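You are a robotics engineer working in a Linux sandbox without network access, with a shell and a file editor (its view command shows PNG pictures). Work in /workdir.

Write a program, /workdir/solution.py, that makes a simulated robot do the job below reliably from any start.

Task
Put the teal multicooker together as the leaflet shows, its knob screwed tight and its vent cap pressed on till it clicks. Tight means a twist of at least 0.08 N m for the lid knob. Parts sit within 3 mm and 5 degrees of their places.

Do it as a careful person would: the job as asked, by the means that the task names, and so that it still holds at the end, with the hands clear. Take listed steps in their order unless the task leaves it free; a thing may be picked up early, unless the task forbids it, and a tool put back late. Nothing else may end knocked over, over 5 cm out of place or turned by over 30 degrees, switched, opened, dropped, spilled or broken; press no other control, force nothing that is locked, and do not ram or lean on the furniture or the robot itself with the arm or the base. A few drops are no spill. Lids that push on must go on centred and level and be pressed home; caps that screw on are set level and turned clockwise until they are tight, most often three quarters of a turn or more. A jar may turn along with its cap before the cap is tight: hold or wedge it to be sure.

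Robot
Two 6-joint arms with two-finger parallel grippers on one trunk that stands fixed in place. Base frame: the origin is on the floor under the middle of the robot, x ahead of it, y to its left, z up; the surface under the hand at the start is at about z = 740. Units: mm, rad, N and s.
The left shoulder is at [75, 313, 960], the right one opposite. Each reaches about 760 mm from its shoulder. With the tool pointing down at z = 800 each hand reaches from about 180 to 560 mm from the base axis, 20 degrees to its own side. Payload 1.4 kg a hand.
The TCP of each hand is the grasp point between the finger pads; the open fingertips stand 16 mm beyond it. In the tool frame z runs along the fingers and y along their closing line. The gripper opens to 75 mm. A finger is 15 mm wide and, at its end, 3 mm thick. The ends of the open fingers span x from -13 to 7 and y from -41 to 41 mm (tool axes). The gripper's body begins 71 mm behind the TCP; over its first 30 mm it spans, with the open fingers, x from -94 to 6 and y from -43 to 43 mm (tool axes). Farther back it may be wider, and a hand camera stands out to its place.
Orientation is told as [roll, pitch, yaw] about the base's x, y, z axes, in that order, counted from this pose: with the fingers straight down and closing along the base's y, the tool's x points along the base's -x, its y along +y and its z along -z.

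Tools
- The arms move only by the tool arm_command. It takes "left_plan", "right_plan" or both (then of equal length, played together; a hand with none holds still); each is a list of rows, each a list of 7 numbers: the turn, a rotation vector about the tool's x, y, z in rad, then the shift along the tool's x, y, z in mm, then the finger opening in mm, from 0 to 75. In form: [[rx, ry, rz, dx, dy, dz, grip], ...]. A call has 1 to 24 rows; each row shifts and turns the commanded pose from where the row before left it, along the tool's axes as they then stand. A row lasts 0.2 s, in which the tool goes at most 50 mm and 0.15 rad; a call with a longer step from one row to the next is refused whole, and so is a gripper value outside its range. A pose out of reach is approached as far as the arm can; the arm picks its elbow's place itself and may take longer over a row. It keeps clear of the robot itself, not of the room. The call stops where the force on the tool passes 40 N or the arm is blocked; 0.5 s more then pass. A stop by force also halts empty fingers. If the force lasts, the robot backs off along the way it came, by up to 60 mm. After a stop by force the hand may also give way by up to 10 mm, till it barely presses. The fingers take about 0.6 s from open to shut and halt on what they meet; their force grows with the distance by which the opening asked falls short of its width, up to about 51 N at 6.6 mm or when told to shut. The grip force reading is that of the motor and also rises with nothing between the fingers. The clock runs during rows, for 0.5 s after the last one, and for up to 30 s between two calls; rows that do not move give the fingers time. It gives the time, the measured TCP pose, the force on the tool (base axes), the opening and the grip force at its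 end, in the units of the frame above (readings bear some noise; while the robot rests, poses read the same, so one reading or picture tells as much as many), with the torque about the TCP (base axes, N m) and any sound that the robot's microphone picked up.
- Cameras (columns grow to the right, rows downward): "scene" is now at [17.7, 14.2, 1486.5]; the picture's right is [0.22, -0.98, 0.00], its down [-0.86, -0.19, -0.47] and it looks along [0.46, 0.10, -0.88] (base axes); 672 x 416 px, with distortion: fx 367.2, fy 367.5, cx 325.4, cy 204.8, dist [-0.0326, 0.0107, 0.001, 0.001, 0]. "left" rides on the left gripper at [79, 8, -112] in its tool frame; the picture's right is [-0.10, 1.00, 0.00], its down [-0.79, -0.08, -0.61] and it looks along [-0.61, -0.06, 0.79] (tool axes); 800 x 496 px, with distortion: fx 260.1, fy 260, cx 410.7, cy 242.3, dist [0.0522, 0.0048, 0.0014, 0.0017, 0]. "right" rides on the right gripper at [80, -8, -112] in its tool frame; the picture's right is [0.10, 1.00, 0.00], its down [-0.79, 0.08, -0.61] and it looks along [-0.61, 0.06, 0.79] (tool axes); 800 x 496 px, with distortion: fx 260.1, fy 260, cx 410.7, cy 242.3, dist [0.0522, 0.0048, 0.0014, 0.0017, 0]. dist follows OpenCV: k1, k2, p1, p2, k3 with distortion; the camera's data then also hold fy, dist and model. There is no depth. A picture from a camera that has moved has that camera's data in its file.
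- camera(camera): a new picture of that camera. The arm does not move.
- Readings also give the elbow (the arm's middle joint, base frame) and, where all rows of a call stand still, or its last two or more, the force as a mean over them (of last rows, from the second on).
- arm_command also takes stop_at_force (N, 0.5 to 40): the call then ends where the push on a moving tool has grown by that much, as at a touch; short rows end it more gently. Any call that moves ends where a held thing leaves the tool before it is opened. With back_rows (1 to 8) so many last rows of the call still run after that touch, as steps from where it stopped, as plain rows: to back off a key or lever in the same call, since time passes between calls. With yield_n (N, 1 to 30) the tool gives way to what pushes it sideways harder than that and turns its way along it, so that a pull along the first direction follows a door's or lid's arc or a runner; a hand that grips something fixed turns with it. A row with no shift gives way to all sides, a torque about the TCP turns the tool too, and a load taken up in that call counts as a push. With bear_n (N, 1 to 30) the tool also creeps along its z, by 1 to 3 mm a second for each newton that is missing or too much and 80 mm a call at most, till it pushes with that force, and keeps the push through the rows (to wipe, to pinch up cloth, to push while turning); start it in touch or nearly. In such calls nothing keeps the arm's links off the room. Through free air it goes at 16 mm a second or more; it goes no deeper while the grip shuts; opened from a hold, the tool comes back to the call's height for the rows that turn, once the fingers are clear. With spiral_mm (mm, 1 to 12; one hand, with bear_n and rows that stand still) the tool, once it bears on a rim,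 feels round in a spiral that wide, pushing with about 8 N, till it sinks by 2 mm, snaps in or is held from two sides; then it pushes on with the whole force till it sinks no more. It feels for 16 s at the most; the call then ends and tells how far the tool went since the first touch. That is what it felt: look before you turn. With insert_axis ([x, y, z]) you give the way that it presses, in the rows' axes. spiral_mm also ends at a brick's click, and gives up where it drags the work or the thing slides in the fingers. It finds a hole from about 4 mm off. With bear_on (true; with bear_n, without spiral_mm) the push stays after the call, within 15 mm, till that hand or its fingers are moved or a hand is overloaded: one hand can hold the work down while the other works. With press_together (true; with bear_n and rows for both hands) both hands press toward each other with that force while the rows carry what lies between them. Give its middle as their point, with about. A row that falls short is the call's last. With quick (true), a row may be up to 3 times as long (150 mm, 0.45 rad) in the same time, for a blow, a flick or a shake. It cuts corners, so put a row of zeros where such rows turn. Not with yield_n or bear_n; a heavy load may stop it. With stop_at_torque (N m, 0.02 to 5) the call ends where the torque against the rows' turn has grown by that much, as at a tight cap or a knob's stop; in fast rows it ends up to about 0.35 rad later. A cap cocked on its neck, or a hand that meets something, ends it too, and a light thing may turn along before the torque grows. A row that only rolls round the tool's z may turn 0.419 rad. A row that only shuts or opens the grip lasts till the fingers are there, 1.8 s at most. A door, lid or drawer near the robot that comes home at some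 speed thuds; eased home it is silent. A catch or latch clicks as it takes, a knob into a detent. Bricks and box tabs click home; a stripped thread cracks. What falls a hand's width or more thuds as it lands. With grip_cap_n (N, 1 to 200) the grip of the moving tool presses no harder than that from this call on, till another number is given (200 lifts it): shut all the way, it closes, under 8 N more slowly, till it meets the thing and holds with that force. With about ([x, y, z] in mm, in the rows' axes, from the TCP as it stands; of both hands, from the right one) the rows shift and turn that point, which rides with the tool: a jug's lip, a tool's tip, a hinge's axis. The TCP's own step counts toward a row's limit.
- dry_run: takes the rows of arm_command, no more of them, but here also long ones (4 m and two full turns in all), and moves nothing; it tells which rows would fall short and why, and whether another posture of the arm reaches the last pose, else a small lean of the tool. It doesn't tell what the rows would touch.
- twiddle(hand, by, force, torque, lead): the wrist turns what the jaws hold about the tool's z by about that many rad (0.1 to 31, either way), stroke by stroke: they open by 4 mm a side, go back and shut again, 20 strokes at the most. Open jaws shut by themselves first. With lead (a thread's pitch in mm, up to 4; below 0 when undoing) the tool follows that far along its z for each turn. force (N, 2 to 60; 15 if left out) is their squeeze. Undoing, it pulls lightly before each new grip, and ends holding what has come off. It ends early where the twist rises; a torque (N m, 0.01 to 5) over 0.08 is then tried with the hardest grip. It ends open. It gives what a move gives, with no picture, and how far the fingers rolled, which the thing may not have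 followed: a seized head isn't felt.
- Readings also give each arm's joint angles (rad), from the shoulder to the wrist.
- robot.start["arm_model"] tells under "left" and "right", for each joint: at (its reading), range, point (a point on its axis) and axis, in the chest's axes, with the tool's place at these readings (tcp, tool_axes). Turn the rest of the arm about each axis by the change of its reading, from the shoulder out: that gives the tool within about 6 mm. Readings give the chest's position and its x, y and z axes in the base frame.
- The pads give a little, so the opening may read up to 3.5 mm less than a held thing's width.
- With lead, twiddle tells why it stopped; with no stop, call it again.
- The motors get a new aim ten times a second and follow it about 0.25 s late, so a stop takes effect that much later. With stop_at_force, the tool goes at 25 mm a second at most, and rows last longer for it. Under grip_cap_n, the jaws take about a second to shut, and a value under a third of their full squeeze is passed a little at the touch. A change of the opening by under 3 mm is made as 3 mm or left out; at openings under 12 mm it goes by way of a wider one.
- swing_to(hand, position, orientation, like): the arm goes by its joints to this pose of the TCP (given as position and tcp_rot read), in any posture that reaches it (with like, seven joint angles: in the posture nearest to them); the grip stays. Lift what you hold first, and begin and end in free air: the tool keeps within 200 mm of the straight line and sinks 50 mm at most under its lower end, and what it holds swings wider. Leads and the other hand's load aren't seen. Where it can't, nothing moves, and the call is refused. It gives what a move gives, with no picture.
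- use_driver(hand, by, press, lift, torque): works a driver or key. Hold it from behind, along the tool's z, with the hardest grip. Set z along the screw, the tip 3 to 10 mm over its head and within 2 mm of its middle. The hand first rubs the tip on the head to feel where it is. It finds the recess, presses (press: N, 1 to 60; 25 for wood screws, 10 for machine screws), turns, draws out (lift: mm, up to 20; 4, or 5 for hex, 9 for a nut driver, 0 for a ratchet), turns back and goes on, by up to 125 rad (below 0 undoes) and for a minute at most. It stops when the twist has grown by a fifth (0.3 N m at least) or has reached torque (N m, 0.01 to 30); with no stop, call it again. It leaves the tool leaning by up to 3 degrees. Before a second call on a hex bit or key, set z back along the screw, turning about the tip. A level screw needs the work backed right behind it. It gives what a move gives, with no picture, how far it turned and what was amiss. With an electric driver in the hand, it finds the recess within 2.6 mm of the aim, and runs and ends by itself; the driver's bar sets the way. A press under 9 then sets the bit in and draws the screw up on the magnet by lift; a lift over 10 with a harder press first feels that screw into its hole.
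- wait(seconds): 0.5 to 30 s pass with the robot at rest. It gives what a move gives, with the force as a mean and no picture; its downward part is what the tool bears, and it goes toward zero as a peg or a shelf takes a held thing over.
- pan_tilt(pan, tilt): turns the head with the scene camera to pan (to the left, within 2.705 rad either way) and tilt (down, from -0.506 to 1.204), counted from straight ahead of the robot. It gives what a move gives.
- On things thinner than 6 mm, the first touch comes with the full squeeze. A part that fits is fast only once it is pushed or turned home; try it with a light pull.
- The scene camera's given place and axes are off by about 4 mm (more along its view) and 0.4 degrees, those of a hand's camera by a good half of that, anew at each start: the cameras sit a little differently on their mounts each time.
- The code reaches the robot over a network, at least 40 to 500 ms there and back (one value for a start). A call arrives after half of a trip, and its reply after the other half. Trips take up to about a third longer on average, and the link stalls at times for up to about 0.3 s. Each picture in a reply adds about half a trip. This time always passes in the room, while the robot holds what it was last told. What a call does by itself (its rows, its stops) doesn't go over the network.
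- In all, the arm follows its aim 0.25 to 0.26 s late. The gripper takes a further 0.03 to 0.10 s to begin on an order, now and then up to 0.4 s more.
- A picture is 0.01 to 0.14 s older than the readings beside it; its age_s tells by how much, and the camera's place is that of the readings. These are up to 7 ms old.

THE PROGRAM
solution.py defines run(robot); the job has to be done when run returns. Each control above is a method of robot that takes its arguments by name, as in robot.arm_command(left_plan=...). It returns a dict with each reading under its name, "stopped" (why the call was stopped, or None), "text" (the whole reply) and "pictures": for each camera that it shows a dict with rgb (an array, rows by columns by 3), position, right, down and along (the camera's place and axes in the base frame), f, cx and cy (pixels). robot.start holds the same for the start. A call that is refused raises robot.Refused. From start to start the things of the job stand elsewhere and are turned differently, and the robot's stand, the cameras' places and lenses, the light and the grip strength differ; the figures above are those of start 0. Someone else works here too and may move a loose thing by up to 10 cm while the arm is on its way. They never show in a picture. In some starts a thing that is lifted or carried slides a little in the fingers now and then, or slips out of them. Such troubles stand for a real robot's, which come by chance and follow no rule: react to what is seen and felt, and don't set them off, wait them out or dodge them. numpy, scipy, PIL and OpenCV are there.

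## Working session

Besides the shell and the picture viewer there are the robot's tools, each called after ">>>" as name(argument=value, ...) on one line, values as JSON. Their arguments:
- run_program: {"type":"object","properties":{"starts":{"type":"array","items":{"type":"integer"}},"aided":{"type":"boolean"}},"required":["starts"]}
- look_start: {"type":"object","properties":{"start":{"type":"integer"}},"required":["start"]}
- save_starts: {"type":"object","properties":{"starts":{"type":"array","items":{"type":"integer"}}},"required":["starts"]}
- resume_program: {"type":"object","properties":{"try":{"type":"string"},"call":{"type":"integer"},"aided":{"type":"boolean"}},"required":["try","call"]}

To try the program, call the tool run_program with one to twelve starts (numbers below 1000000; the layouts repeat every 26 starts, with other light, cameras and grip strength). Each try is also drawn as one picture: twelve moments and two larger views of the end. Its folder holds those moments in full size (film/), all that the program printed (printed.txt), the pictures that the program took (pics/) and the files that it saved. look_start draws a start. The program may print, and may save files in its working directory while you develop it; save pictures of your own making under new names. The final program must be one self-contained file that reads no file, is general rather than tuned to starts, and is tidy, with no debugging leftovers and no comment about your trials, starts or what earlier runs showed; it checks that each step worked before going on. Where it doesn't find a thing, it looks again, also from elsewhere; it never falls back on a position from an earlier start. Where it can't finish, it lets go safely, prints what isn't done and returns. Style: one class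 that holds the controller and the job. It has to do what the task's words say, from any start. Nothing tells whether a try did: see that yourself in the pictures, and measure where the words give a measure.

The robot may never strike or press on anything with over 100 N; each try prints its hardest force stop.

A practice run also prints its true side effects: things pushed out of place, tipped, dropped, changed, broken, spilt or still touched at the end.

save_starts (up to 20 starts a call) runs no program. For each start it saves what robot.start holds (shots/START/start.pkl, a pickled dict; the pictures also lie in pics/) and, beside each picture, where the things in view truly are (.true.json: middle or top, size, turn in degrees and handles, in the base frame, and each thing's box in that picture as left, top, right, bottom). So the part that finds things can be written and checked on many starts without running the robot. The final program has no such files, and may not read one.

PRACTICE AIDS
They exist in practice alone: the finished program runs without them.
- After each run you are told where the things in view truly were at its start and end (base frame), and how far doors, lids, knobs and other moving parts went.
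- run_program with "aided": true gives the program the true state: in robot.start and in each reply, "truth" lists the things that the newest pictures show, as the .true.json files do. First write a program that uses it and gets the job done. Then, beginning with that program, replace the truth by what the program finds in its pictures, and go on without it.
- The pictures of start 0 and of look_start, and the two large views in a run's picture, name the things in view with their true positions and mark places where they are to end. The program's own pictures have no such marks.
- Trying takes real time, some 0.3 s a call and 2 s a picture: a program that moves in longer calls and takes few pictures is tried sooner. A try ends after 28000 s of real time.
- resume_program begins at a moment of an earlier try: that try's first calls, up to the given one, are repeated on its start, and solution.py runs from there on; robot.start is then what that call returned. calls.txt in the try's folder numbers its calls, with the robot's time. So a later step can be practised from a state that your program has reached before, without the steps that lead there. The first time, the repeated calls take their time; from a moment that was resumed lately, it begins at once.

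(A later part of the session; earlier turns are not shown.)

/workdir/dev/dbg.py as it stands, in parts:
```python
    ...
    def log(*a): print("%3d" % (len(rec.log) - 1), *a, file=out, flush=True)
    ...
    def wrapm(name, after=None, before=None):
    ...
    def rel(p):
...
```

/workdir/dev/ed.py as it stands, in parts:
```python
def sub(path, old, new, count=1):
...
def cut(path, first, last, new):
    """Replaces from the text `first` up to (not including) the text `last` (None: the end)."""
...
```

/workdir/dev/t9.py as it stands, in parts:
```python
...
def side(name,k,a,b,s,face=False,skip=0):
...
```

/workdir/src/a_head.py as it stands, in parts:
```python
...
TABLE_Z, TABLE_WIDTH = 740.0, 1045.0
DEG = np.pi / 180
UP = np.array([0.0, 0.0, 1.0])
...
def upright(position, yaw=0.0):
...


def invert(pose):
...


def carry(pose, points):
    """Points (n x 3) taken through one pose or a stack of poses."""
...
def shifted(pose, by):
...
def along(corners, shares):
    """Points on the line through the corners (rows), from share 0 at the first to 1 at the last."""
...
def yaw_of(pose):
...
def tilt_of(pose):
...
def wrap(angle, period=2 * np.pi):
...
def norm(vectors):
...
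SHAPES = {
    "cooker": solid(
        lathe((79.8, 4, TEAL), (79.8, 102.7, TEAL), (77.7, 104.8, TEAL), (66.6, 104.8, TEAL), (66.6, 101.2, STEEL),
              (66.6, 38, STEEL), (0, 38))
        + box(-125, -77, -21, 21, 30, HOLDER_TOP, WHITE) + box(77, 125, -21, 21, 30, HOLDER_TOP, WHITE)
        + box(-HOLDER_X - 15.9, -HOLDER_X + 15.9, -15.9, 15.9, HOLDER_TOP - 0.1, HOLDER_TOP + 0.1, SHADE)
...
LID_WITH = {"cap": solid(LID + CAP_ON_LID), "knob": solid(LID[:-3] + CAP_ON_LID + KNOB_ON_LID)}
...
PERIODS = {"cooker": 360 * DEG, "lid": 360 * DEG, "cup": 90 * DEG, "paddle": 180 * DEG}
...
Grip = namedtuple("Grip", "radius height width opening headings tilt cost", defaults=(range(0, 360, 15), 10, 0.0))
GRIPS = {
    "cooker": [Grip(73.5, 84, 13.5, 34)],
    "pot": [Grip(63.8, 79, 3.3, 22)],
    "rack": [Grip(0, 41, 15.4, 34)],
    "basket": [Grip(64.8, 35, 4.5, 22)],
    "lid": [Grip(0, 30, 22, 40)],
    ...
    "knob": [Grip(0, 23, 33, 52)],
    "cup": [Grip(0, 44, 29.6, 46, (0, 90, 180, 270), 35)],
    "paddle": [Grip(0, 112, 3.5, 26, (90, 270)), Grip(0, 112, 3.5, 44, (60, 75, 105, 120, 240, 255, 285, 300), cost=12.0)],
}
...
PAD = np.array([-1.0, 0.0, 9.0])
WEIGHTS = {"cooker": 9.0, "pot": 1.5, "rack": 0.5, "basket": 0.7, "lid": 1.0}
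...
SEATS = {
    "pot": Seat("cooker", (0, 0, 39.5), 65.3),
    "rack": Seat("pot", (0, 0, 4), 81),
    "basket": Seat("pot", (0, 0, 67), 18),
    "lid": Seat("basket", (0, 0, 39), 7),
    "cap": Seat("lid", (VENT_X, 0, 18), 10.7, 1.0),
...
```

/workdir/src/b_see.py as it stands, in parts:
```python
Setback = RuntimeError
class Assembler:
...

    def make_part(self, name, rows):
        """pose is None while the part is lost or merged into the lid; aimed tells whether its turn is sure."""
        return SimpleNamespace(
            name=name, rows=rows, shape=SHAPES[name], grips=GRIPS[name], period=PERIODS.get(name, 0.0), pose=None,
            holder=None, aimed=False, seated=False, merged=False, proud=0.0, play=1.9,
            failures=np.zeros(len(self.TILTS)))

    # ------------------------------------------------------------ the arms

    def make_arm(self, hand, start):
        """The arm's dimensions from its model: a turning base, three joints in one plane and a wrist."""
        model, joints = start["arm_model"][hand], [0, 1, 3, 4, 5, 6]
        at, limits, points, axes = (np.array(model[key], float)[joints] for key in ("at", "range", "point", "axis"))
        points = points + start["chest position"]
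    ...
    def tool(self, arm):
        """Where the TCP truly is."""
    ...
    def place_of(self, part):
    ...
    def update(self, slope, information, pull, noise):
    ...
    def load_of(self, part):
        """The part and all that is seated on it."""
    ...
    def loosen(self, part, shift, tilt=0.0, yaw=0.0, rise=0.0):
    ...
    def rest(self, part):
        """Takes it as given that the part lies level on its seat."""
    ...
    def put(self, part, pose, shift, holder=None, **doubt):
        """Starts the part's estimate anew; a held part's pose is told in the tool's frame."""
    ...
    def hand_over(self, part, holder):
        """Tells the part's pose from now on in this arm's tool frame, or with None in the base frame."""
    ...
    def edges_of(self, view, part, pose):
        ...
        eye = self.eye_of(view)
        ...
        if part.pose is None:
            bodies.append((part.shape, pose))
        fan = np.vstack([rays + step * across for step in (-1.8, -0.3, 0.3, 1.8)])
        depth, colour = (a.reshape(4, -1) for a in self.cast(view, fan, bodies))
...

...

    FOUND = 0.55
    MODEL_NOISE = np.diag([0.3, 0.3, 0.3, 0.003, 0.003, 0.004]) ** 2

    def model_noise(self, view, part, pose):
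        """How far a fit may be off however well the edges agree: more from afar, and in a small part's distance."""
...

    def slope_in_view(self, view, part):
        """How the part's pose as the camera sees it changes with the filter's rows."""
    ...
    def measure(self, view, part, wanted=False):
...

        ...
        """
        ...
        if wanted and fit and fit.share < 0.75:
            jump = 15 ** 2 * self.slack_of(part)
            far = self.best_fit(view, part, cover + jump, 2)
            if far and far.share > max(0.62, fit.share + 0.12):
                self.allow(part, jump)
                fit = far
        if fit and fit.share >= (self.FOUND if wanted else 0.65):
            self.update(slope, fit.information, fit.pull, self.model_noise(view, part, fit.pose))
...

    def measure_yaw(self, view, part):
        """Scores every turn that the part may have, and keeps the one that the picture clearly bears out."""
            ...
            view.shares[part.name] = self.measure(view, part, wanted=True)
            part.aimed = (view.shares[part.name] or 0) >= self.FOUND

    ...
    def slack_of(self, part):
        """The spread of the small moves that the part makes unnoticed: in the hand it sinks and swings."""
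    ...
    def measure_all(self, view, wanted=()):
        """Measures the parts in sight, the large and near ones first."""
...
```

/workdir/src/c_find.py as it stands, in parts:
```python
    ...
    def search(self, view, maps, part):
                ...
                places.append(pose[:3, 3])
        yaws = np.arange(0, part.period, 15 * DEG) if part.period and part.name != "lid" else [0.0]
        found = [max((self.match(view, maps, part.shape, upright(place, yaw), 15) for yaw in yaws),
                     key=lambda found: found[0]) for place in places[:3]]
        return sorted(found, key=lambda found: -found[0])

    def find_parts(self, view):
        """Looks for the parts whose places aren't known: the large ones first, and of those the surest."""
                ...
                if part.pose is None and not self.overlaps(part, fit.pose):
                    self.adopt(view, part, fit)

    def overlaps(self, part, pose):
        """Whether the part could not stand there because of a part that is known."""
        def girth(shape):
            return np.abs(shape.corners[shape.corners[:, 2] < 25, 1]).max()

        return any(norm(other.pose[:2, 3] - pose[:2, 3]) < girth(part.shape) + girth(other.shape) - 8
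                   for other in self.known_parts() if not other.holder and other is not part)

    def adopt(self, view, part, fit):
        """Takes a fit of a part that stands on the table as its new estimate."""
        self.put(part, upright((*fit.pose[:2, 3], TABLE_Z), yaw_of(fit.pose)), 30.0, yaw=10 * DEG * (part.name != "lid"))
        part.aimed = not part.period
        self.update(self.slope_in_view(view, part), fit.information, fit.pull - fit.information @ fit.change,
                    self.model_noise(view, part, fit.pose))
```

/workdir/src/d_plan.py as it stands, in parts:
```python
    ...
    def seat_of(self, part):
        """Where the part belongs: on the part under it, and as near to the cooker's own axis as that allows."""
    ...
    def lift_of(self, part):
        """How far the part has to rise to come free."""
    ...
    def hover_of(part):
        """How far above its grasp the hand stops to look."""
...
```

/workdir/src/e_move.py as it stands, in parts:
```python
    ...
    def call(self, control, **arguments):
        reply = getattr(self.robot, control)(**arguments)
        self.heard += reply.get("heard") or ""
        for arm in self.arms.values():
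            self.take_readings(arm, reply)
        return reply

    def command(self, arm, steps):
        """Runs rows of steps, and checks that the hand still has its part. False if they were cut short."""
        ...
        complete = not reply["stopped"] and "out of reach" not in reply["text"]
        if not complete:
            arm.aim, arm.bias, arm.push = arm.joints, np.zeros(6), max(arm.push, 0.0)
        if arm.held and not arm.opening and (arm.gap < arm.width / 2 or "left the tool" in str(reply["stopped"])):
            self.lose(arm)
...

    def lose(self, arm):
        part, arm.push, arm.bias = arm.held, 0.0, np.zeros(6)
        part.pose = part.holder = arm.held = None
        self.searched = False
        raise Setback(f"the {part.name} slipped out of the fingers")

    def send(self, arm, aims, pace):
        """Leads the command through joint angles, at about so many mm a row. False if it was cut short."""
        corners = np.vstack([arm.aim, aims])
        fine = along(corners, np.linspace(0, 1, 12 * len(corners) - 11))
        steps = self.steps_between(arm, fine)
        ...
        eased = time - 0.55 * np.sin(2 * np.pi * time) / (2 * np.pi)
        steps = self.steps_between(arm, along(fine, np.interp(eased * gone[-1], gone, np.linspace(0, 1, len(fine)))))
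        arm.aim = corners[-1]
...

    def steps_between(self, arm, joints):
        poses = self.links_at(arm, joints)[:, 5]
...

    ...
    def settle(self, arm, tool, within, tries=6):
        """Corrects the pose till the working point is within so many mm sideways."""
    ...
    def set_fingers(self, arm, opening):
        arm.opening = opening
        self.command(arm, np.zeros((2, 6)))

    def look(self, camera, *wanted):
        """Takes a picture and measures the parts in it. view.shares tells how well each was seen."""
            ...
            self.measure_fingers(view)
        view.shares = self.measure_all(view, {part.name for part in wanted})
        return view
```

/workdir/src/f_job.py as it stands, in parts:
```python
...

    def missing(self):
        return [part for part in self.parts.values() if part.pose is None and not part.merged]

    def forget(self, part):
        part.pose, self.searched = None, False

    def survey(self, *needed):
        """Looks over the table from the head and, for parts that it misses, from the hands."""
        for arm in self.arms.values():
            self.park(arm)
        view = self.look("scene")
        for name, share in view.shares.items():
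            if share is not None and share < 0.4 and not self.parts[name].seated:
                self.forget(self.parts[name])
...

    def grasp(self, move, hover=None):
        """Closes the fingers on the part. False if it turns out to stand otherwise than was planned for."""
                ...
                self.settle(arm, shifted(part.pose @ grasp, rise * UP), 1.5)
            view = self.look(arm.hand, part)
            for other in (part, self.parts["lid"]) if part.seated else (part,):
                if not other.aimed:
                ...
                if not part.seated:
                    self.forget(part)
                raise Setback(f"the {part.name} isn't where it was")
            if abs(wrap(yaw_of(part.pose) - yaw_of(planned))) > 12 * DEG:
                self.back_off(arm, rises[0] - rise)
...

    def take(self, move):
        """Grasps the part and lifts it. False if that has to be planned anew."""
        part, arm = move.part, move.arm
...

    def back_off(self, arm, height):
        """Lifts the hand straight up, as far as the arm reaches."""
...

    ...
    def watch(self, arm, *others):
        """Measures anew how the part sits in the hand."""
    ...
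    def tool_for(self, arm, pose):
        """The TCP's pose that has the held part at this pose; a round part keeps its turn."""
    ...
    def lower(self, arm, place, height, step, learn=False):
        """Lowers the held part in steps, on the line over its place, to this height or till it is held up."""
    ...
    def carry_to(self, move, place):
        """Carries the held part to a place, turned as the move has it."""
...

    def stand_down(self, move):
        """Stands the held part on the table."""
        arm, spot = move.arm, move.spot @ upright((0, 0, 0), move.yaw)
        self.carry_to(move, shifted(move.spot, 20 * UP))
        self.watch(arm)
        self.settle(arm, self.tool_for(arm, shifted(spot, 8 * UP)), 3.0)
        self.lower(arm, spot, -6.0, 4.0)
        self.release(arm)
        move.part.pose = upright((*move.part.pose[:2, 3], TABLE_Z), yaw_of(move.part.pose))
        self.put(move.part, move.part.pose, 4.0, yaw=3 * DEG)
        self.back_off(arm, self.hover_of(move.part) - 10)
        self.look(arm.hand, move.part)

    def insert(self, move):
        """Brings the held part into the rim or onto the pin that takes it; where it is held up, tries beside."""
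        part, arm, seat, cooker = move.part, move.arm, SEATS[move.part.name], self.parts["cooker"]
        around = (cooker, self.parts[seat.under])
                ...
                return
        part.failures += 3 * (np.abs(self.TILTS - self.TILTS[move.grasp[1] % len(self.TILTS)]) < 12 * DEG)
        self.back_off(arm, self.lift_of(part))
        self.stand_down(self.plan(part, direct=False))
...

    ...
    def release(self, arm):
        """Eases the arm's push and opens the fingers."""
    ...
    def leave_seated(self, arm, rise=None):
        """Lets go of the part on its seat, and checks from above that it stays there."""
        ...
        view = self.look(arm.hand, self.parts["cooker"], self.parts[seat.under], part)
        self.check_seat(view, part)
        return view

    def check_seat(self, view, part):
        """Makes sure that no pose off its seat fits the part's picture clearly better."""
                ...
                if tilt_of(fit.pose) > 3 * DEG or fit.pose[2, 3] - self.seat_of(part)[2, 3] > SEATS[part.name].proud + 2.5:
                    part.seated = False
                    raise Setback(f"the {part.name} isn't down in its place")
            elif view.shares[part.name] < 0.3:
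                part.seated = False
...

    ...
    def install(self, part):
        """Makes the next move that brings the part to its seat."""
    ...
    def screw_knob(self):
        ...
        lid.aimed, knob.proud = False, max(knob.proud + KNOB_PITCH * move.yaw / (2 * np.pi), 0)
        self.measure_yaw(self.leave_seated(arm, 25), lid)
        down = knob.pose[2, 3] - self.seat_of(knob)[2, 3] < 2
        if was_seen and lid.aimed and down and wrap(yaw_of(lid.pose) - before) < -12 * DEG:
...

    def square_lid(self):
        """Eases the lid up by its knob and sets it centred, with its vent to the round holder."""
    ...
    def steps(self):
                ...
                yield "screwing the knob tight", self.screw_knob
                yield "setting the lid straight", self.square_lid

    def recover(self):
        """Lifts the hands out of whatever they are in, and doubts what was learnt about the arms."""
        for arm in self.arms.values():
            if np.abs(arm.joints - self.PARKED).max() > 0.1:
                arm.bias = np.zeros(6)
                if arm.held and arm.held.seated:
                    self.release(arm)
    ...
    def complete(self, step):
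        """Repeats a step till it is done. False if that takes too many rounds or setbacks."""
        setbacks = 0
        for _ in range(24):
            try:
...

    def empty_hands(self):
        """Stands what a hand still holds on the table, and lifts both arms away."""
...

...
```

```bash
cd /workdir; cat dev/rec.py dev/dbg.py dev/p10.py dev/ed.py dev/sum.sh dev/ts.sh dev/resume.py dev/p11.py; ls dev runs
```

```text
# ---- development hooks
import pickle, sys, traceback
np.set_printoptions(precision=1, suppress=True, linewidth=220)


class Recorder:
    def __init__(self, robot):
        self.robot, self.Refused = robot, robot.Refused
        self.start = robot.start
        self.log = [("start", {}, self.slim(robot.start))]

    def slim(self, reply):
        r = dict(reply)
        r["pictures"] = {k: {a: b for a, b in v.items() if a != "rgb"} for k, v in r.get("pictures", {}).items()}
        return r

    def __getattr__(self, name):
        def call(**kw):
            reply = getattr(self.robot, name)(**kw)
            self.log.append((name, kw, self.slim(reply)))
            return reply
        return call

    def save(self):
        pickle.dump(self.log, open("log.pkl", "wb"))


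NAMES={'mini multicooker':'cooker','inner pot':'pot','steam rack':'rack','steamer basket':'basket','steel lid':'lid','drip cup':'cup','rice paddle':'paddle','vent cap':'cap','lid knob':'knob'}
import time as _time
def instrument(A, rec, pics=True):
    out = open("trace.txt", "w")
    def log(*a): print("%3d" % (len(rec.log) - 1), *a, file=out, flush=True)
    A.log = log; A.T = {}; A.views = []
    def wrapm(name, after=None, before=None):
        f = getattr(A, name)
        def g(*a, **k):
            if before: before(*a, **k)
            r = f(*a, **k)
            if after: after(r, *a, **k)
            return r
        setattr(A, name, g)
    def rel(p):
        if p.name not in SEATS or A.parts[SEATS[p.name][0]].pose is None: return ""
        P = A.place_of(p); d = P[:3, 3] - A.seat_of(p)[:3, 3]
        if norm(d[:2]) > 30: return ""
        return "off %s tilt %.1f yaw %.1f" % (d, tilt_of(P) / DEG, wrap(yaw_of(P) - yaw_of(A.seat_of(p)), p.period) / DEG if p.period else 0)
    A.rel = rel
    def looked(v, cam, *w):
        T = {NAMES[t["name"]]: t for t in rec.log[-1][2].get("truth", []) if t["name"] in NAMES} if not isinstance(rec.log[-1][2].get("truth"), dict) else {}
        A.T.update(T); o = ""
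        for p in {p.name: p for p in w}.values():
            if p.pose is None: continue
            P = A.place_of(p); o += " | %s %s %s" % (p.name, P[:3, 3], rel(p))
            if p.holder: o += " inhand %s %s" % (p.pose[:3, 3], turn_of(p.pose[:3, :3] @ A.h0.T) / DEG)
            if p.name in T:
                t = T[p.name]; m = carry(P, [p.shape.middle])[0]
                o += " ERR %s ttilt %s" % (m - t["centre"], t.get("tilt")) + (" dyaw %.0f" % (wrap(yaw_of(P) - t["yaw"] * DEG, p.period) / DEG) if p.period else "")
        log("look", cam, " ".join("%s%.2f" % (n[:3], x) for n, x in v.shares.items() if x), o)
        if pics:
            im = np.clip(v.rgb[:, :, ::-1] * 0.85, 0, 255).astype(np.uint8)
            im = cv2.resize(im, None, fx=2, fy=2, interpolation=cv2.INTER_CUBIC)
            for p in A.known_parts():
                if p in w or v.shares.get(p.name):
                    e = A.edges_of(v, p, A.place_of(p))
                    if len(e.points):
                        for u, t in zip(A.pixels(v, carry(invert(A.eye_of(v)) @ A.place_of(p), e.points)), e.trust):
                            cv2.circle(im, tuple(((u + .5) * 2 - .5).round().astype(int)), 1, (255, 0, 255) if t > .9 else (0, 255, 0), -1)
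            cv2.imwrite("o%03d.jpg" % (len(rec.log) - 1), im)
    def dump(*a, **k):
        st = {k: v for k, v in vars(A).items() if k in ("bounds", "gains", "arms", "parts", "errors", "cover")}
        kept = {n: (p.grips, p.shape) for n, p in A.parts.items()}
        for p in A.parts.values(): p.grips = p.shape = None
        pickle.dump(st, open("s%03d.pkl" % len(rec.log), "wb"))
        for n, p in A.parts.items(): p.grips, p.shape = kept[n]
    wrapm("look", looked, dump)
    def handed(r, part, holder):
        if holder: A.h0 = part.pose[:3, :3].copy()
    wrapm("hand_over", handed)
    def slid(r, arm, tool, *a, **k):
        log("  slide", arm.hand[0], "miss", A.miss(arm, tool), "bias", (arm.bias * 1000).round().astype(int), "push", arm.push, rel(arm.held) if arm.held else "", "" if r else "STOPPED")
    wrapm("slide", slid)
    def called(r, control, **k):
        lines = [l for l in r["text"].split("\n") if not any(x in l for x in ("_position", "_tcp_rot", "_wrist_force", "_torque", "_finger_gap", "_grasp_force", "_joint angles", "_elbow", "chest", "head pan", "time:", "joints allow", "mean force", "stops so far"))]
        if any(lines) or r["stopped"]: log("  TEXT", r["stopped"], lines)
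    wrapm("call", called)
    def taking(move):
        part = move.part; log("TAKE", part.name, move.arm.hand, "cost %.1f" % move.cost, "heading", move.grasp[0] * 15, "kind", move.grasp[1] // len(A.TILTS), "tilt %.0f" % (A.TILTS[move.grasp[1] % len(A.TILTS)] / DEG), "spot", None if move.spot is None else move.spot[:2, 3], "yaw %.0f" % (move.yaw / DEG), "t %.0f" % _time.process_time())
    wrapm("grasp", None, lambda m, **k: taking(m))
    wrapm("insert", None, lambda m: log("INSERT", m.part.name)); wrapm("stand_down", None, lambda m: log("STAND", m.part.name)); wrapm("recover", None, lambda: log("RECOVER", sys.exc_info()[1])); wrapm("release", None, lambda *a: log("LETGO"))
    wrapm("adopt", lambda r, v, p, f: log("FOUND", v.camera, p.name, p.pose[:3, 3], "tilt %.0f share %.2f" % (tilt_of(p.pose) / DEG, f.share), A.T.get(p.name, {}).get("centre")))
    wrapm("find_table", lambda r, m: log("TABLE", vars(r)))
    wrapm("forget", None, lambda p: log("FORGET", p.name))
    wrapm("set_fingers", lambda r, arm, o: log("  fingers", o, arm.gap))
    wrapm("travel", lambda r, arm, q: log("  travel", arm.hand, q * 100, "bias", arm.bias * 1000))


def endcheck(A, rec):
    T = {NAMES[t["name"]]: t for t in rec.camera(camera="scene").get("truth", []) if t["name"] in NAMES}
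    if "cooker" not in T: return
    T = {**A.T, **T}
    c = T["cooker"]; C = upright(c["centre"], c["yaw"] * DEG) @ frame((0, 2.5, 0))
    want = dict(pot=(0, 822), rack=(0, 808), basket=(0, 870), lid=(0, 909), cap=(VENT_X, 913), knob=(0, 935), cup=(-HOLDER_X, 801), paddle=(HOLDER_X, 842))
    o = "END"
    for n, (x, z) in want.items():
        if n in T:
            t = T[n]; d = carry(invert(C), [t["centre"]])[0]
            o += " %s[%.1f %+d%s%s]" % (n[:3], np.hypot(d[0] - x, d[1]), t["centre"][2] - z, " y%+d" % (wrap((t["yaw"] - c["yaw"]) * DEG, PERIODS[n]) / DEG) if n in PERIODS else "", " t%s" % t["tilt"] if t.get("tilt") else "")
    A.log(o)


def run(robot):
    rec = Recorder(robot)
    A = Assembler(rec); instrument(A, rec)
    try:
        A.run()
        endcheck(A, rec)
    finally:
        rec.save()
def sub(path, old, new, count=1):
    path='/workdir/src/'+path if '/' not in path else path
    s=open(path).read()
    assert old in s, (path, old[:70])
    open(path,'w').write(s.replace(old,new,count))
def cut(path, first, last, new):
    """Replaces from the text `first` up to (not including) the text `last` (None: the end)."""
    path='/workdir/src/'+path if '/' not in path else path
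    s=open(path).read(); a=s.index(first); b=len(s) if last is None else s.index(last,a+1)
    open(path,'w').write(s[:a]+new+s[b:])
#!/bin/bash
# sum.sh run-number: setbacks and end check of each start
for d in /workdir/runs/$1_start*; do echo "== $(basename $d) $(wc -l < $d/calls.txt) calls, $(grep -c STAND $d/trace.txt) stands"; grep -hE "RECOVER|END|TEXT" $d/trace.txt | grep -v "heard: snap" | sed -E 's/ +/ /g' | cut -c1-${2:-170} | head -${3:-12}; tail -1 $d/printed.txt | grep -v together | cut -c1-100; done
#!/bin/bash
# ts.sh folder from to width: trace without the shares of other parts
/workdir/dev/tr.sh $1 $2 $3 999 | python3 -c "
import sys,re
for l in sys.stdin:
    l=l.rstrip()
    if ' look ' in l:
        w=[x[:3] for x in re.findall(r'\| (\w+)',l)]
        l=re.sub(r'\b([a-z]{3})(\d\.\d\d) ?',lambda m:m.group(0) if m.group(1) in w else '',l)
        l=re.sub(r'\| (\w+) \[[^]]*\]',r'|\1',l).replace('look ','')
    l=l.replace(' yaw 0.0','').replace('slide ','').replace('ttilt','tt').replace('tilt','t').replace('inhand','ih')
    print(l[:${4:-200}])"


def restore(robot, folder, i):
    """The Assembler as it was just before look i of an earlier try (resume at call i - 1)."""
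    rec = Recorder(robot)
    log = pickle.load(open("/workdir/runs/%s/log.pkl" % folder, "rb"))
    A = Assembler(SimpleNamespace(start=log[0][2])); A.robot = rec
    vars(A).update(pickle.load(open("/workdir/runs/%s/s%03d.pkl" % (folder, i), "rb")))
    for q in A.parts.values():
        q.grips = LID_BY_KNOB if q.name == "lid" and A.parts["knob"].merged else GRIPS[q.name]
        q.shape = SHAPES[q.name] if q.name != "lid" or not A.parts["cap"].merged else LID_WITH["knob" if A.parts["knob"].merged else "cap"]
    rec.log = [("start", {}, log[0][2])] + [("x", {}, {"pictures": {}})] * (i - 1)
    instrument(A, rec); A.h0 = np.eye(3); A.searched = True
    return A, rec


def run(robot):
    A, rec = restore(robot, "018_start0", 370)
    arm, knob, lid = A.arms["left"], A.parts["knob"], A.parts["lid"]
    A.watch(arm)
    print("hardest", A.hardest_push(arm, arm.joints))
    for push in (12, 16, 20, 25, 30):
        place = upright(A.place_of(knob)[:3, 3], yaw_of(A.place_of(knob)))
        A.bear_down(arm, A.tool(arm), push)
        tools = place @ upright((0, 0, 0), np.linspace(0, -22 * DEG, 6)) @ invert(knob.pose)
        ok = A.drive(arm, A.joints_to_reach(arm, tools), 22.0, learn=False)
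        r = rec.log[-1][2]
        T = {t["name"]: t for t in rec.camera(camera="left")["truth"]}
        print(push, ok, r["left_torque"], r["left_wrist_force"], repr(A.heard), [(n[-6:], T[n]["yaw"]) for n in ("lid knob", "steel lid", "steamer basket", "inner pot", "mini multicooker") if n in T])
    A.release(arm)
dev:
base.py
cams.pkl
cams2.pkl
dbg.py
ed.py
events.py
f1.py
f2.py
fit.py
g.json
lib.py
load.py
mos.py
moves.py
p1.py
p10.py
p11.py
p12.py
p2.py
p3.py
p4.py
p5.py
p6.py
p7.py
p8.py
p9.py
rec.py
refine.py
resume.py
s1.py
s2.py
s3.py
show.py
sum.sh
t1.py
t10.py
t11.py
t12.py
t13.py
t14.py
t15.py
t16.py
t17.py
t18.py
t19.py
t2.py
t20.py
t21.py
t22.py
t23.py
t3.py
t4.py
t5.py
t6.py
t7.py
t8.py
t9.py
tr.sh
ts.sh

runs:
003_start1
004_start0
005_start0
006_start0
007_start0
007_start14
007_start2
007_start7
008_start0
009_start0
018_start0
019_start0
020_start1
020_start10
020_start2
020_start4
020_start6
020_start7
020_start8
020_start9
021_start10
021_start6
022_start6
022_start7
```

```bash
cd /workdir; cp -r src /tmp/src_before_edits; cat > /tmp/e1.py <<'EOF'
exec(open('/workdir/dev/ed.py').read())
# deeper grips
sub('a_head.py','[Grip(63.8, 79, 3.3, 22)]','[Grip(63.8, 78, 3.3, 22)]')
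sub('a_head.py','[Grip(0, 41, 15.4, 34)]','[Grip(0, 30, 15.4, 34), Grip(0, 41, 15.4, 34, cost=2.0)]')
sub('a_head.py','[Grip(64.8, 35, 4.5, 22)]','[Grip(64.8, 33, 4.5, 22)]')
sub('a_head.py','Grip(0, 44, 29.6, 46,','Grip(0, 40, 29.6, 46,')
sub('a_head.py','[Grip(0, 112, 3.5, 26, (90, 270)), Grip(0, 112, 3.5, 44, (60, 75, 105, 120, 240, 255, 285, 300), cost=12.0)],',
 '[Grip(0, 104, 3.5, 26, (90, 270)),\n               Grip(0, 104, 3.5, 44, (60, 75, 105, 120, 240, 255, 285, 300), cost=12.0)],')
# parts
cut('b_see.py','        """pose is None while','    # ------------------------------------------------------------ the arms','''        """pose is None while the part is lost or merged into the lid, and last is where it was before. aimed tells
        whether its turn is sure, and enough is the share of its edges that a close look has to show."""
        return SimpleNamespace(
            name=name, rows=rows, shape=SHAPES[name], grips=GRIPS[name], period=PERIODS.get(name, 0.0), pose=None,
            last=None, riders=[], holder=None, aimed=False, seated=False, merged=False, proud=0.0, play=2.2,
            enough=0.55, failures=np.zeros(len(self.TILTS)))

''')
sub('b_see.py','''            bodies.append((part.shape, pose))
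''','''            bodies += [(part.shape, pose)] + [(rider.shape, pose @ place) for rider, place in part.riders]
''')
sub('b_see.py','    FOUND = 0.55\n','')
sub('b_see.py','(self.FOUND if wanted else 0.65)','(part.enough if wanted else 0.65)')
sub('b_see.py','>= self.FOUND','>= part.enough')
sub('b_see.py','''            jump = 15 ** 2 * self.slack_of(part)
''','''            sinking = np.r_[self.place_of(part)[2, :3], 0, 0, 0] * 9.0 * bool(part.holder)
            jump = 15 ** 2 * self.slack_of(part) + np.outer(sinking, sinking)
''')
sub('b_see.py','far.share > max(0.62, fit.share + 0.12)','far.share > max(part.enough + 0.05, fit.share + 0.12)')
# finding
sub('c_find.py','''        yaws = np.arange(0, part.period, 15 * DEG) if part.period and part.name != "lid" else [0.0]
''','''        yaws = np.arange(0, part.period, 15 * DEG) if part.period and part.name != "lid" else [0.0]
        if part.riders:
            yaws = yaw_of(part.last) + np.arange(-4, 5) * 15 * DEG
''')
sub('c_find.py','''                    self.adopt(view, part, fit)
''','''                    self.adopt(view, part, fit)
        for part in self.missing():
            if part.last is not None and part.name in SEATS and self.parts[SEATS[part.name].under].pose is not None:
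                self.find_on_seat(view, part)

    def find_on_seat(self, view, part):
        """Looks whether a part that was lost has come to lie on its seat, or askew above it."""
        seat, place = SEATS[part.name], self.seat_of(part)
        cover = np.diag([6, 6, 7, 7 * DEG, 7 * DEG, 15 * DEG * (part.name in ("cup", "paddle"))]) ** 2 + self.MODEL_NOISE
        fits = [self.fit(view, part, upright(place[:3, 3] + rise * UP, yaw_of(part.last)), cover)
                for rise in np.arange(0, seat.entry + 12, 6)]
        fit = max((fit for fit in fits if fit and fit.share > 0.7), key=lambda fit: fit.support, default=None)
        if fit and norm((part.last - place)[:2, 3]) < 100:
            self.put(part, fit.pose, 3.0, tilt=2 * DEG, yaw=5 * DEG, rise=3.0)
            part.aimed, part.proud = not part.period, seat.proud
            part.seated = tilt_of(fit.pose) < 5 * DEG and fit.pose[2, 3] - place[2, 3] < seat.proud + 4
            if part.seated:
                self.rest(part)
''')
cut('c_find.py','        """Takes a fit of a part that stands on the table as its new estimate."""',None,'''        """Takes a fit of a part that stands on the table as its new estimate."""
        pose = upright((*fit.pose[:2, 3], TABLE_Z), yaw_of(fit.pose))
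        for rider, place in part.riders:
            self.put(rider, pose @ place, 1.0, tilt=0.2 * DEG, yaw=2 * DEG, rise=0.3)
        self.put(part, pose, 30.0, yaw=10 * DEG * (part.name != "lid"))
        part.aimed, part.riders = not part.period or bool(part.riders), []
        self.update(self.slope_in_view(view, part), fit.information, fit.pull - fit.information @ fit.change,
                    self.model_noise(view, part, fit.pose))
''')
# moving
cut('e_move.py','        reply = getattr(self.robot, control)(**arguments)','        self.heard +=','''        try:
            reply = getattr(self.robot, control)(**arguments)
        except self.robot.Refused as refusal:
            raise Setback(f"the robot refused {control}: {refusal}") from refusal
''')
sub('e_move.py','(arm.gap < arm.width / 2 or','(arm.gap < 1.2 or')
cut('e_move.py','    def lose(self, arm):','    def send(','''    def lose(self, arm):
        part, arm.push, arm.bias = arm.held, 0.0, np.zeros(6)
        self.hand_over(part, None)
        if part.seated:
            self.loosen(part, 2.0, tilt=2 * DEG, yaw=5 * DEG, rise=3.0)
        else:
            self.forget(part)
        raise Setback(f"the {part.name} slipped out of the fingers")

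''')
sub('e_move.py','''        view.shares = self.measure_all(view, {part.name for part in wanted})
''','''        view.shares = self.measure_all(view, {part.name for part in wanted})
        for part in {part.name: part for part in wanted}.values():
            if not part.aimed and not part.holder and view.shares[part.name]:
                self.measure_yaw(view, part)
''')
# job
cut('f_job.py','    def missing(self):','    def survey(','''    def missing(self):
        return [part for part in self.parts.values() if part.pose is None and not part.seated]

    def forget(self, part):
        """Drops the part's estimate. What is seated on it comes back with it."""
        load = self.load_of(part)
        part.riders = [(rider, invert(part.pose) @ rider.pose) for rider in load[1:]]
        part.last, part.seated, self.searched = part.pose, False, False
        for lost in load:
            lost.pose = None

''')
sub('f_job.py','share < 0.4 and not self.parts[name].seated:','share < 0.5 and not self.parts[name].seated:')
cut('f_job.py','            view = self.look(arm.hand, part)\n','            if abs(wrap(yaw_of(part.pose) - yaw_of(planned)))','''            view = self.look(arm.hand, part, *[self.parts["lid"]] * (part.seated and part.name in LID_WITH))
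            if view.shares[part.name] is not None and view.shares[part.name] < part.enough:
                self.doubt(view, move)
''')
sub('f_job.py','''    def take(self, move):''','''    def doubt(self, view, move):
        """The part didn't show where it was expected: it was moved, or it is badly lit from this side."""
        part = move.part
        part.enough = max(part.enough - 0.07, 0.35)
        self.blame(move)
        if not part.seated:
            self.forget(part)
            self.find_parts(view)
        raise Setback(f"the {part.name} isn't where it was")

    def blame(self, move):
        """Makes the move's tilt of the hand dearer for its part."""
        move.part.failures += 3 * (np.abs(self.TILTS - self.TILTS[move.grasp[1] % len(self.TILTS)]) < 12 * DEG)

    def take(self, move):''')
sub('f_job.py','''        part.failures += 3 * (np.abs(self.TILTS - self.TILTS[move.grasp[1] % len(self.TILTS)]) < 12 * DEG)
        self.back_off''','''        self.blame(move)
        self.back_off''')
cut('f_job.py','        """Grasps the part and lifts it.','    def back_off(','''        """Grasps the part and lifts it. False if that has to be planned anew, as when it has slid in the fingers."""
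        part, arm = move.part, move.arm
        if part.holder:
            return True
        if not self.grasp(move):
            return False
        arm.push, part.seated, place, held = WEIGHTS.get(part.name, 0.0), False, self.place_of(part), part.pose
        self.settle(arm, shifted(self.tool(arm), self.lift_of(part) * UP), 3.0, 3)
        self.watch(arm)
        if norm(carry(part.pose @ invert(held), [PAD]) - PAD) > 6 and place[2, 3] < TABLE_Z + 10:
            self.set_down(arm, upright((*place[:2, 3], TABLE_Z), yaw_of(place)))
        return bool(part.holder)

''')
cut('f_job.py','    def stand_down(self, move):','    def insert(','''    def stand_down(self, move):
        """Carries the held part to its spot on the table and stands it there."""
        self.carry_to(move, shifted(move.spot, 20 * UP))
        self.watch(move.arm)
        self.set_down(move.arm, move.spot @ upright((0, 0, 0), move.yaw))

    def set_down(self, arm, spot):
        part = arm.held
        self.settle(arm, self.tool_for(arm, shifted(spot, 8 * UP)), 3.0)
        self.lower(arm, spot, -6.0, 4.0)
        self.release(arm)
        self.put(part, upright((*part.pose[:2, 3], TABLE_Z), yaw_of(part.pose)), 4.0, yaw=3 * DEG)
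        self.back_off(arm, self.hover_of(part) - 10)
        self.look(arm.hand, part)

''')
sub('f_job.py','''                part.seated = False
                self.forget(part)
''','''                self.forget(part)
''')
sub('f_job.py','''        self.measure_yaw(self.leave_seated(arm, 25), lid)
''','''        self.leave_seated(arm, 25)
''')
sub('f_job.py','''        self.check_seat(view, part)
        return view
''','''        self.check_seat(view, part)
''')
sub('f_job.py','''                yield "setting the lid straight", self.square_lid
''','''                yield "setting the lid straight", self.square_lid
        yield "checking the whole", self.check_all

    def check_all(self):
        """Looks the whole over with the hands clear, and sets right what has shifted."""
        self.survey(self.parts["cooker"])
        return all(self.install(self.parts[name]) for name in ("cup", "paddle")) and self.square_lid()
''')
cut('f_job.py','        setbacks = 0\n','    def empty_hands(','''        setbacks, shaken = 0, False
        for _ in range(24):
            try:
                if shaken:
                    self.recover()
                shaken = False
                if step():
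                    return True
            except Setback as setback:
                print(f"Setback: {setback}.")
                setbacks, shaken = setbacks + 1, True
                if setbacks > 6:
                    break
        return False

''')
EOF
python3 /tmp/e1.py; grep -n "FOUND" src/*.py; grep -n "sys.exc_info" dev/dbg.py | cut -c1-50; cat dev/t22.py; cat dev/load.py
```

```text
64:    wrapm("insert", None, lambda m: log("INSERT
exec(open('/workdir/dev/load.py').read())
def setup(s):
    st=start(s); A=Assembler(SimpleNamespace(start=st)); W=truth(s)
    v=A.make_view("scene",st["pictures"]["scene"]); A.bounds=A.find_table(A.plan_view(v))
    for n,P in W.items(): A.put(A.parts[n],P,1.0)
    return A
if __name__=='__main__':
  for s in map(int,sys.argv[1:]):
    A=setup(s); t=time.time(); c=A.parts['cooker']; m=A.plan_stand(); P=c.pose if m.spot is None else m.spot@upright((0,0,0),m.yaw)
    o='%2d front %d cooker %s %4.0f -> %s %4.0f cost %.1f'%(s,A.bounds.front,c.pose[:2,3].round(),yaw_of(c.pose)/DEG,'stay       ' if m.spot is None else P[:2,3].round(),yaw_of(P)/DEG,m.cost)
    c.pose=P
    for n in SEATS:
        p=A.parts[n]
        if p.pose is None: o+=' %s?'%n[:3]; p.pose=A.seat_of(p); p.seated=True; continue
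        try:
            m=A.plan(p); o+=' %s%s%s %.0f t%.0f%s'%(m.part.name[:3],'*' if m.spot is not None else '','k1' if n=='paddle' and m.grasp[1]>=len(A.TILTS) else '',m.cost,A.TILTS[m.grasp[1]%len(A.TILTS)]/DEG,m.arm.hand[0])
        except Setback as e: o+=' %s NONE'%n
        p.pose=A.seat_of(p); p.seated=True
        if n=='cap':
            m=A.plan_press(p.pose,A.bodies_but(p)); o+=' (%.0fN)'%A.hardest_push(m.arm,A.joints_to_reach(m.arm,p.pose@A.grasps_of(p).tools[m.grasp]))
    print(o.replace('.]',']').replace('. ',' '),flush=True)
import sys,glob,json,pickle,os,time
os.environ['OMP_NUM_THREADS']='1';os.environ['OPENBLAS_NUM_THREADS']='1'
exec(''.join(open(f).read() for f in sorted(glob.glob('/workdir/src/[a-y]_*.py'))))
np.set_printoptions(precision=1,suppress=True,linewidth=200)
NAMES={'mini multicooker':'cooker','inner pot':'pot','steam rack':'rack','steamer basket':'basket','steel lid':'lid','drip cup':'cup','rice paddle':'paddle','vent cap':'cap','lid knob':'knob'}
def truth(s):
    W={}
    for c in ['scene','left','right']:
        for t in json.load(open(f'/workdir/shots/{s%26}/pics/000_{c}.true.json'))['things']:
            if t['name'] in NAMES:
                n=NAMES[t['name']]; W[n]=upright((*t['centre'][:2],740),t['yaw']*DEG)@frame((0,2.5*(n=='cooker'),0))
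    return W
def start(s): return pickle.load(open(f'/workdir/shots/{s}/start.pkl','rb'))
def loadpic(path):
    c=json.load(open(path+'.json')); c['rgb']=cv2.imread(path+'.png')[:,:,::-1].copy(); return c
def overlay(A,view,s=2,raw=None):
    im=cv2.resize(np.clip(view.rgb[:,:,::-1],0,255).astype(np.uint8),None,fx=s,fy=s,interpolation=cv2.INTER_CUBIC)
    for p in A.known_parts():
        e=A.edges_of(view,p,A.place_of(p))
        if len(e.points):
            for u,t in zip(A.pixels(view,carry(invert(A.eye_of(view))@A.place_of(p),e.points)),e.trust):
                cv2.circle(im,tuple(((u+.5)*s-.5).round().astype(int)),1,(255,0,255) if t>.9 else (0,255,0),-1)
    return im
def loadlog(folder):
    log=pickle.load(open(folder+'/log.pkl','rb'))
    files={c:iter(sorted(glob.glob(f'{folder}/pics/*_{c}.png'),key=lambda f:int(os.path.basename(f).split('_')[0]))) for c in ('scene','left','right')}
    for i,(name,kw,r) in enumerate(log):
        for c,p in r['pictures'].items():
            f=next(files[c],None)
            if f: p['rgb']=cv2.imread(f)[:,:,::-1].copy(); p['file']=f
    return log
def sheet(ims,cols,path='/workdir/v.png'):
    ims=list(ims)
    while len(ims)%cols: ims.append(np.zeros_like(ims[0]))
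    cv2.imwrite(path,np.vstack([np.hstack(ims[i:i+cols]) for i in range(0,len(ims),cols)]))
def at(folder,i,log=None):
    """The Assembler just before look number i, and that picture."""
    log=log or loadlog(folder)
    A=Assembler(SimpleNamespace(start=log[0][2])); vars(A).update(pickle.load(open('%s/s%03d.pkl'%(folder,i),'rb')))
    for q in A.parts.values(): q.grips=LID_BY_KNOB if q.name=='lid' and A.parts['knob'].merged else GRIPS[q.name]
    for q in A.parts.values(): q.shape=SHAPES[q.name] if q.name!='lid' or not A.parts['cap'].merged else LID_WITH['knob' if A.parts['knob'].merged else 'cap']
    cam=log[i][1]['camera']; v=A.make_view(cam,log[i][2]['pictures'][cam]); v.shares={}; return A,v
def scatter(x,y,xl,yl,title,size=(300,220),col=None):
    W,H=size; im=np.full((H,W,3),255,np.uint8)
    P=lambda a,b:(int((a-xl[0])/(xl[1]-xl[0])*W),int(H-(b-yl[0])/(yl[1]-yl[0])*H))
    for g in range(int(yl[0])//5*5,int(yl[1])+1,5): cv2.line(im,P(xl[0],g),P(xl[1],g),(220,220,220) if g else (120,120,120))
    cv2.line(im,P(0,yl[0]),P(0,yl[1]),(120,120,120))
    for k,(a,b) in enumerate(zip(x,y)): cv2.circle(im,P(a,b),2,(200,60,0) if col is None else col[k],-1)
    cv2.putText(im,title,(3,14),0,0.45,(0,0,0)); cv2.rectangle(im,(0,0),(W-1,H-1),(0,0,0)); return im
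def status(A,v,p,pose=None,s=2,crop=True):
    """Overlay: green found, red missed, yellow weak; a tick shows the offset x4."""
    pose=A.place_of(p) if pose is None else pose
    e=A.edges_of(v,p,pose); px,n,_=A.projected(v,e,invert(A.eye_of(v))@pose); off,sure=A.nearest_edges(v,e,px,n,3.5)
    im=cv2.resize(np.clip(v.rgb[:,:,::-1]*0.85,0,255).astype(np.uint8),None,fx=s,fy=s,interpolation=cv2.INTER_CUBIC)
    U=lambda u:tuple(((u+.5)*s-.5).round().astype(int))
    for u,m,o,su in zip(px,n,off,sure):
        c=(0,255,255) if su<0.5 else (0,255,0) if abs(o)<1.1 else (0,0,255)
        cv2.circle(im,U(u),2,c,-1)
        if su>=0.5: cv2.line(im,U(u),U(u+3*o*m),c,1)
    if crop:
        c=((px.min(0)+px.max(0))/2*s).astype(int); W,H=800,620; x=int(np.clip(c[0]-W/2,0,im.shape[1]-W)); y=int(np.clip(c[1]-H/2,0,im.shape[0]-H)); im=im[y:y+H,x:x+W]
    return im
```

```bash
cd /workdir; cat > /tmp/e2.py <<'EOF'
exec(open('/workdir/dev/ed.py').read())
cut('e_move.py','    def command(self, arm, steps):','        if not complete:','''    def command(self, arm, aims):
        """Runs a row to each aim, and checks that the hand still has its part. False if they were cut short."""
        steps = self.steps_between(arm, np.vstack([arm.aim, aims])).round(9)
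        reply = self.call("arm_command", **{arm.hand + "_plan": [[*step, float(arm.opening)] for step in steps.tolist()]})
        arm.aim, complete = aims[-1], not reply["stopped"] and "out of reach" not in reply["text"]
''')
cut('e_move.py','        steps = self.steps_between(arm, along(fine','    def steps_between','''        aims = along(fine, np.interp(eased * gone[-1], gone, np.linspace(0, 1, len(fine))))
        return all(self.command(arm, aims[first:first + 24]) for first in range(1, len(aims), 24))

''')
sub('e_move.py','self.command(arm, np.zeros((2, 6)))','self.command(arm, [arm.aim] * 2)')
sub('/workdir/dev/dbg.py',' wrapm("recover", None, lambda: log("RECOVER", sys.exc_info()[1]));','')
sub('/workdir/dev/dbg.py','''    A.log = log;''','''    import builtins
    globals()["print"] = lambda *a, **k: (builtins.print(*a, **k), log("RECOVER", *a) if a and str(a[0]).startswith("Setback") else None)
    A.log = log;''')
sub('/workdir/dev/dbg.py','''    wrapm("find_table",''','''    wrapm("find_on_seat", lambda r, v, p: log("ONSEAT", v.camera, p.name, None if p.pose is None else rel(p), p.seated))
    wrapm("find_table",''')
sub('/workdir/dev/dbg.py','''    wrapm("insert", None,''','''    wrapm("set_down", None, lambda a, s: log("SETDOWN", a.held.name, s[:2, 3]))
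    wrapm("centred", lambda r, p, *a: log("CENTRED", p.name, r, (p.pose - A.parts["cooker"].pose)[:2, 3], *a))
    wrapm("insert", None,''')
# old snapshots
for f in ('/workdir/dev/load.py','/workdir/dev/resume.py'):
    s=open(f).read()
    if 'load' in f: s=s.replace("    cam=log[i][1]['camera']","    for q in A.parts.values(): vars(q).update({k:v for k,v in vars(A.make_part(q.name,q.rows)).items() if k not in vars(q)})\n    cam=log[i][1]['camera']")
    else: s=s.replace("    rec.log = [","    for q in A.parts.values(): vars(q).update({k:v for k,v in vars(A.make_part(q.name,q.rows)).items() if k not in vars(q)})\n    rec.log = [")
    open(f,'w').write(s)
EOF
python3 /tmp/e2.py; sed -n '/def dump/,/wrapm("look"/p' dev/dbg.py; ./mk.sh dev/rec.py dev/dbg.py dev/p10.py; (python3 dev/t22.py 0 2 4 6 8 10 12 14 16 18 20 22 24 > /tmp/a.txt 2>&1 & python3 dev/t22.py 1 3 5 7 9 11 13 15 17 19 21 23 25 > /tmp/b.txt 2>&1; wait); sort -n /tmp/a.txt /tmp/b.txt | cut -c1-230
```

```text
    def dump(*a, **k):
        st = {k: v for k, v in vars(A).items() if k in ("bounds", "gains", "arms", "parts", "errors", "cover")}
        kept = {n: (p.grips, p.shape) for n, p in A.parts.items()}
        for p in A.parts.values(): p.grips = p.shape = None
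        pickle.dump(st, open("s%03d.pkl" % len(rec.log), "wb"))
        for n, p in A.parts.items(): p.grips, p.shape = kept[n]
    wrapm("look", looked, dump)
1959 solution.py
 0 front 270 cooker [416 123]   -3 -> [405 170]   45 cost 32.3 pot 5 t8l rac 6 t32r bas 4 t16l lid 5 t40l cap 8 t46r (40N) kno 3 t16l cup 6 t40l pad 4 t16l
 1 front 307 cooker [500 150]    4 -> [412 130]  -45 cost 45.6 pot 5 t8l rac 6 t32r bas 5 t24l lid 5 t32r cap 10 t51r (36N) kno 5 t40r cup 6 t40l paddle NONE
 2 front 257 cooker [385 112]  103 -> stay         103 cost 26.7 pot 5 t8l rac 6 t32l bas 4 t16l lid 5 t24l cap 6 t32r (46N) kno 5 t32r cup* 16 t32l pad 4 t16l
 3 front 310 cooker [525  36]   -7 -> [415  60]   75 cost 31.6 pot 5 t16l rac 5 t32r bas 4 t24l lid 6 t24r cap 6 t32r (36N) kno 4 t32r cup* 15 t40l pad 4 t16l
 4 front 260 cooker [473 138]  -10 -> [365 130]  -75 cost 31.2 pot 5 t8l rac 4 t24r bas 4 t16l lid 7 t-8l cap 5 t24r (42N) kno 5 t32r cup 6 t40l pad 5 t32l
 5 front 220 cooker [441 -12]  174 -> [330  40]  120 cost 29.4 pot 5 t8l rac 4 t24r bas 4 t8l lid 4 t16r cap 5 t24r (50N) kno 4 t24r cup* 17 t32l pad 4 t16l
 6 front 212 cooker [398  51]  -58 -> stay         -58 cost 38.4 pot 5 t8l rac 4 t24r bas 4 t16l lid 4 t24r cap 5 t24r (33N) kno 4 t24r cup 5 t40l padk1 21 t60r
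 7 front 207 cooker [464  67]    5 -> [330  80]  -75 cost 33.5 pot 5 t8l rac 4 t24r bas 4 t16l lid 5 t16r cap 4 t16r (41N) kno 4 t24r cup 8 t40l pad 6 t8l
 8 front 265 cooker [512 109]  -92 -> [390 170]  -45 cost 37.5 pot 5 t8l rac 6 t32r bas 4 t16l lid 4 t24l cap 7 t40r (40N) kno 6 t40r cup 5 t40l pad 6 t0l
 9 front 217 cooker [428 110]  -99 -> stay         -99 cost 20.1 pot 5 t8l rac 5 t32r bas 4 t16l lid* 15 t8r cap 6 t32r (35N) kno 5 t40l cup 7 t40l pad 4 t16l
10 front 262 cooker [571 118]  -85 -> [428  50]   15 cost 67.5 pot 5 t16l rac 5 t32r bas 4 t16l lid 5 t24r cap 6 t32r (28N) kno 4 t32r cup 16 t46l pad 10 t24l
11 front 217 cooker [414 138] -153 -> [350 110]  -75 cost 33.1 pot 5 t8l rac 4 t24r bas 4 t16l lid 4 t16l cap 5 t24r (42N) kno 4 t24l cup 8 t46l pad 5 t16l
12 front 267 cooker [465  27] -174 -> [372 -30] -105 cost 33.8 pot 5 t16l rac 4 t24r bas 4 t16l lid 3 t16r cap 4 t16r (42N) kno 3 t16r cup 6 t40l pad 8 t40l
13 front 220 cooker [445 137]   22 -> stay          22 cost 21.5 pot 5 t8l rac 6 t32r bas 4 t16l lid* 15 t8r cap 8 t46r (34N) kno 4 t16l cup 6 t40l pad 5 t24l
14 front 220 cooker [420 103]  -90 -> stay         -90 cost 31.0 pot 5 t8l rac 5 t32r bas 4 t16l lid 5 t16l cap 6 t24r (35N) kno 4 t24l pad* 15 t24l pad 5 t24l
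15 front 215 cooker [364  83]   29 -> stay          29 cost 30.2 pot 5 t8l rac 4 t24r bas 4 t16l lid 8 t-16r cap 6 t32r (40N) kno 5 t32r cup 14 t-8l pad 4 t24l
16 front 207 cooker [410  88]    2 -> [330  40] -120 cost 42.2 pot 5 t8l rac 4 t24r bas 4 t8l lid 4 t16r cap 4 t16r (41N) kno 4 t24r cup 8 t40l padk1 21 t40l
17 front 217 cooker [436  75]  136 -> [330  40] -120 cost 31.8 pot 5 t8l rac 4 t24r bas 4 t16l lid 3 t16r cap 4 t16r (41N) kno 4 t24r cup 9 t32l pad 3 t16l
18 front 222 cooker [450 -30]  -90 -> [330 -40] -120 cost 31.1 pot 5 t16l rac 4 t24r bas 4 t16l lid 5 t8r cap 6 t40r (50N) kno 3 t16r cup 8 t40l pad 5 t16l
19 front 217 cooker [484 161]   10 -> [360 160]  -60 cost 29.5 pot 5 t8l rac 5 t32r bas 4 t16l lid 4 t8l cap 6 t32r (44N) kno 5 t40r cup 6 t40l pad 4 t16l
20 front 215 cooker [459 127] -165 -> [330 140] -165 cost 33.2 pot 5 t8l rac 4 t24r bas 4 t16l lid 4 t24l cap 5 t24r (56N) kno 4 t32r cup 11 t-8l pad 4 t8l
21 front 260 cooker [474  74]   -3 -> [365  20] -120 cost 31.0 pot 5 t8l rac 4 t24r bas 4 t16l lid 4 t16r cap 5 t24r (39N) kno 4 t24r cup 7 t40l pad 4 t16l
22 front 215 cooker [458  66] -162 -> [350 110]  -75 cost 31.9 pot 5 t8l rac 4 t24r bas 4 t16l lid 4 t16l cap 5 t24r (42N) kno 5 t32r cup 7 t40l pad 5 t16l
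23 front 217 cooker [485  69] -177 -> [350 110]  -75 cost 29.1 pot 4 t8l rac 4 t24r bas 4 t16l lid 7 t32l cap 5 t24r (42N) kno 4 t32r cup 6 t40l pad 4 t16l
24 front 212 cooker [374 135]  174 -> [350 110]  -75 cost 29.4 pot 5 t8l rac 4 t24r bas 4 t8l lid 4 t16l cap 6 t32r (42N) kno 4 t32r cup 6 t40l pad 4 t16l
25 front 172 cooker [433  85] -100 -> [330   0]  150 cost 62.6 pot NONE rac 4 t24r basket NONE lid 4 t16r cap 10 t51r (38N) kno 4 t32r cup NONE paddle NONE
```

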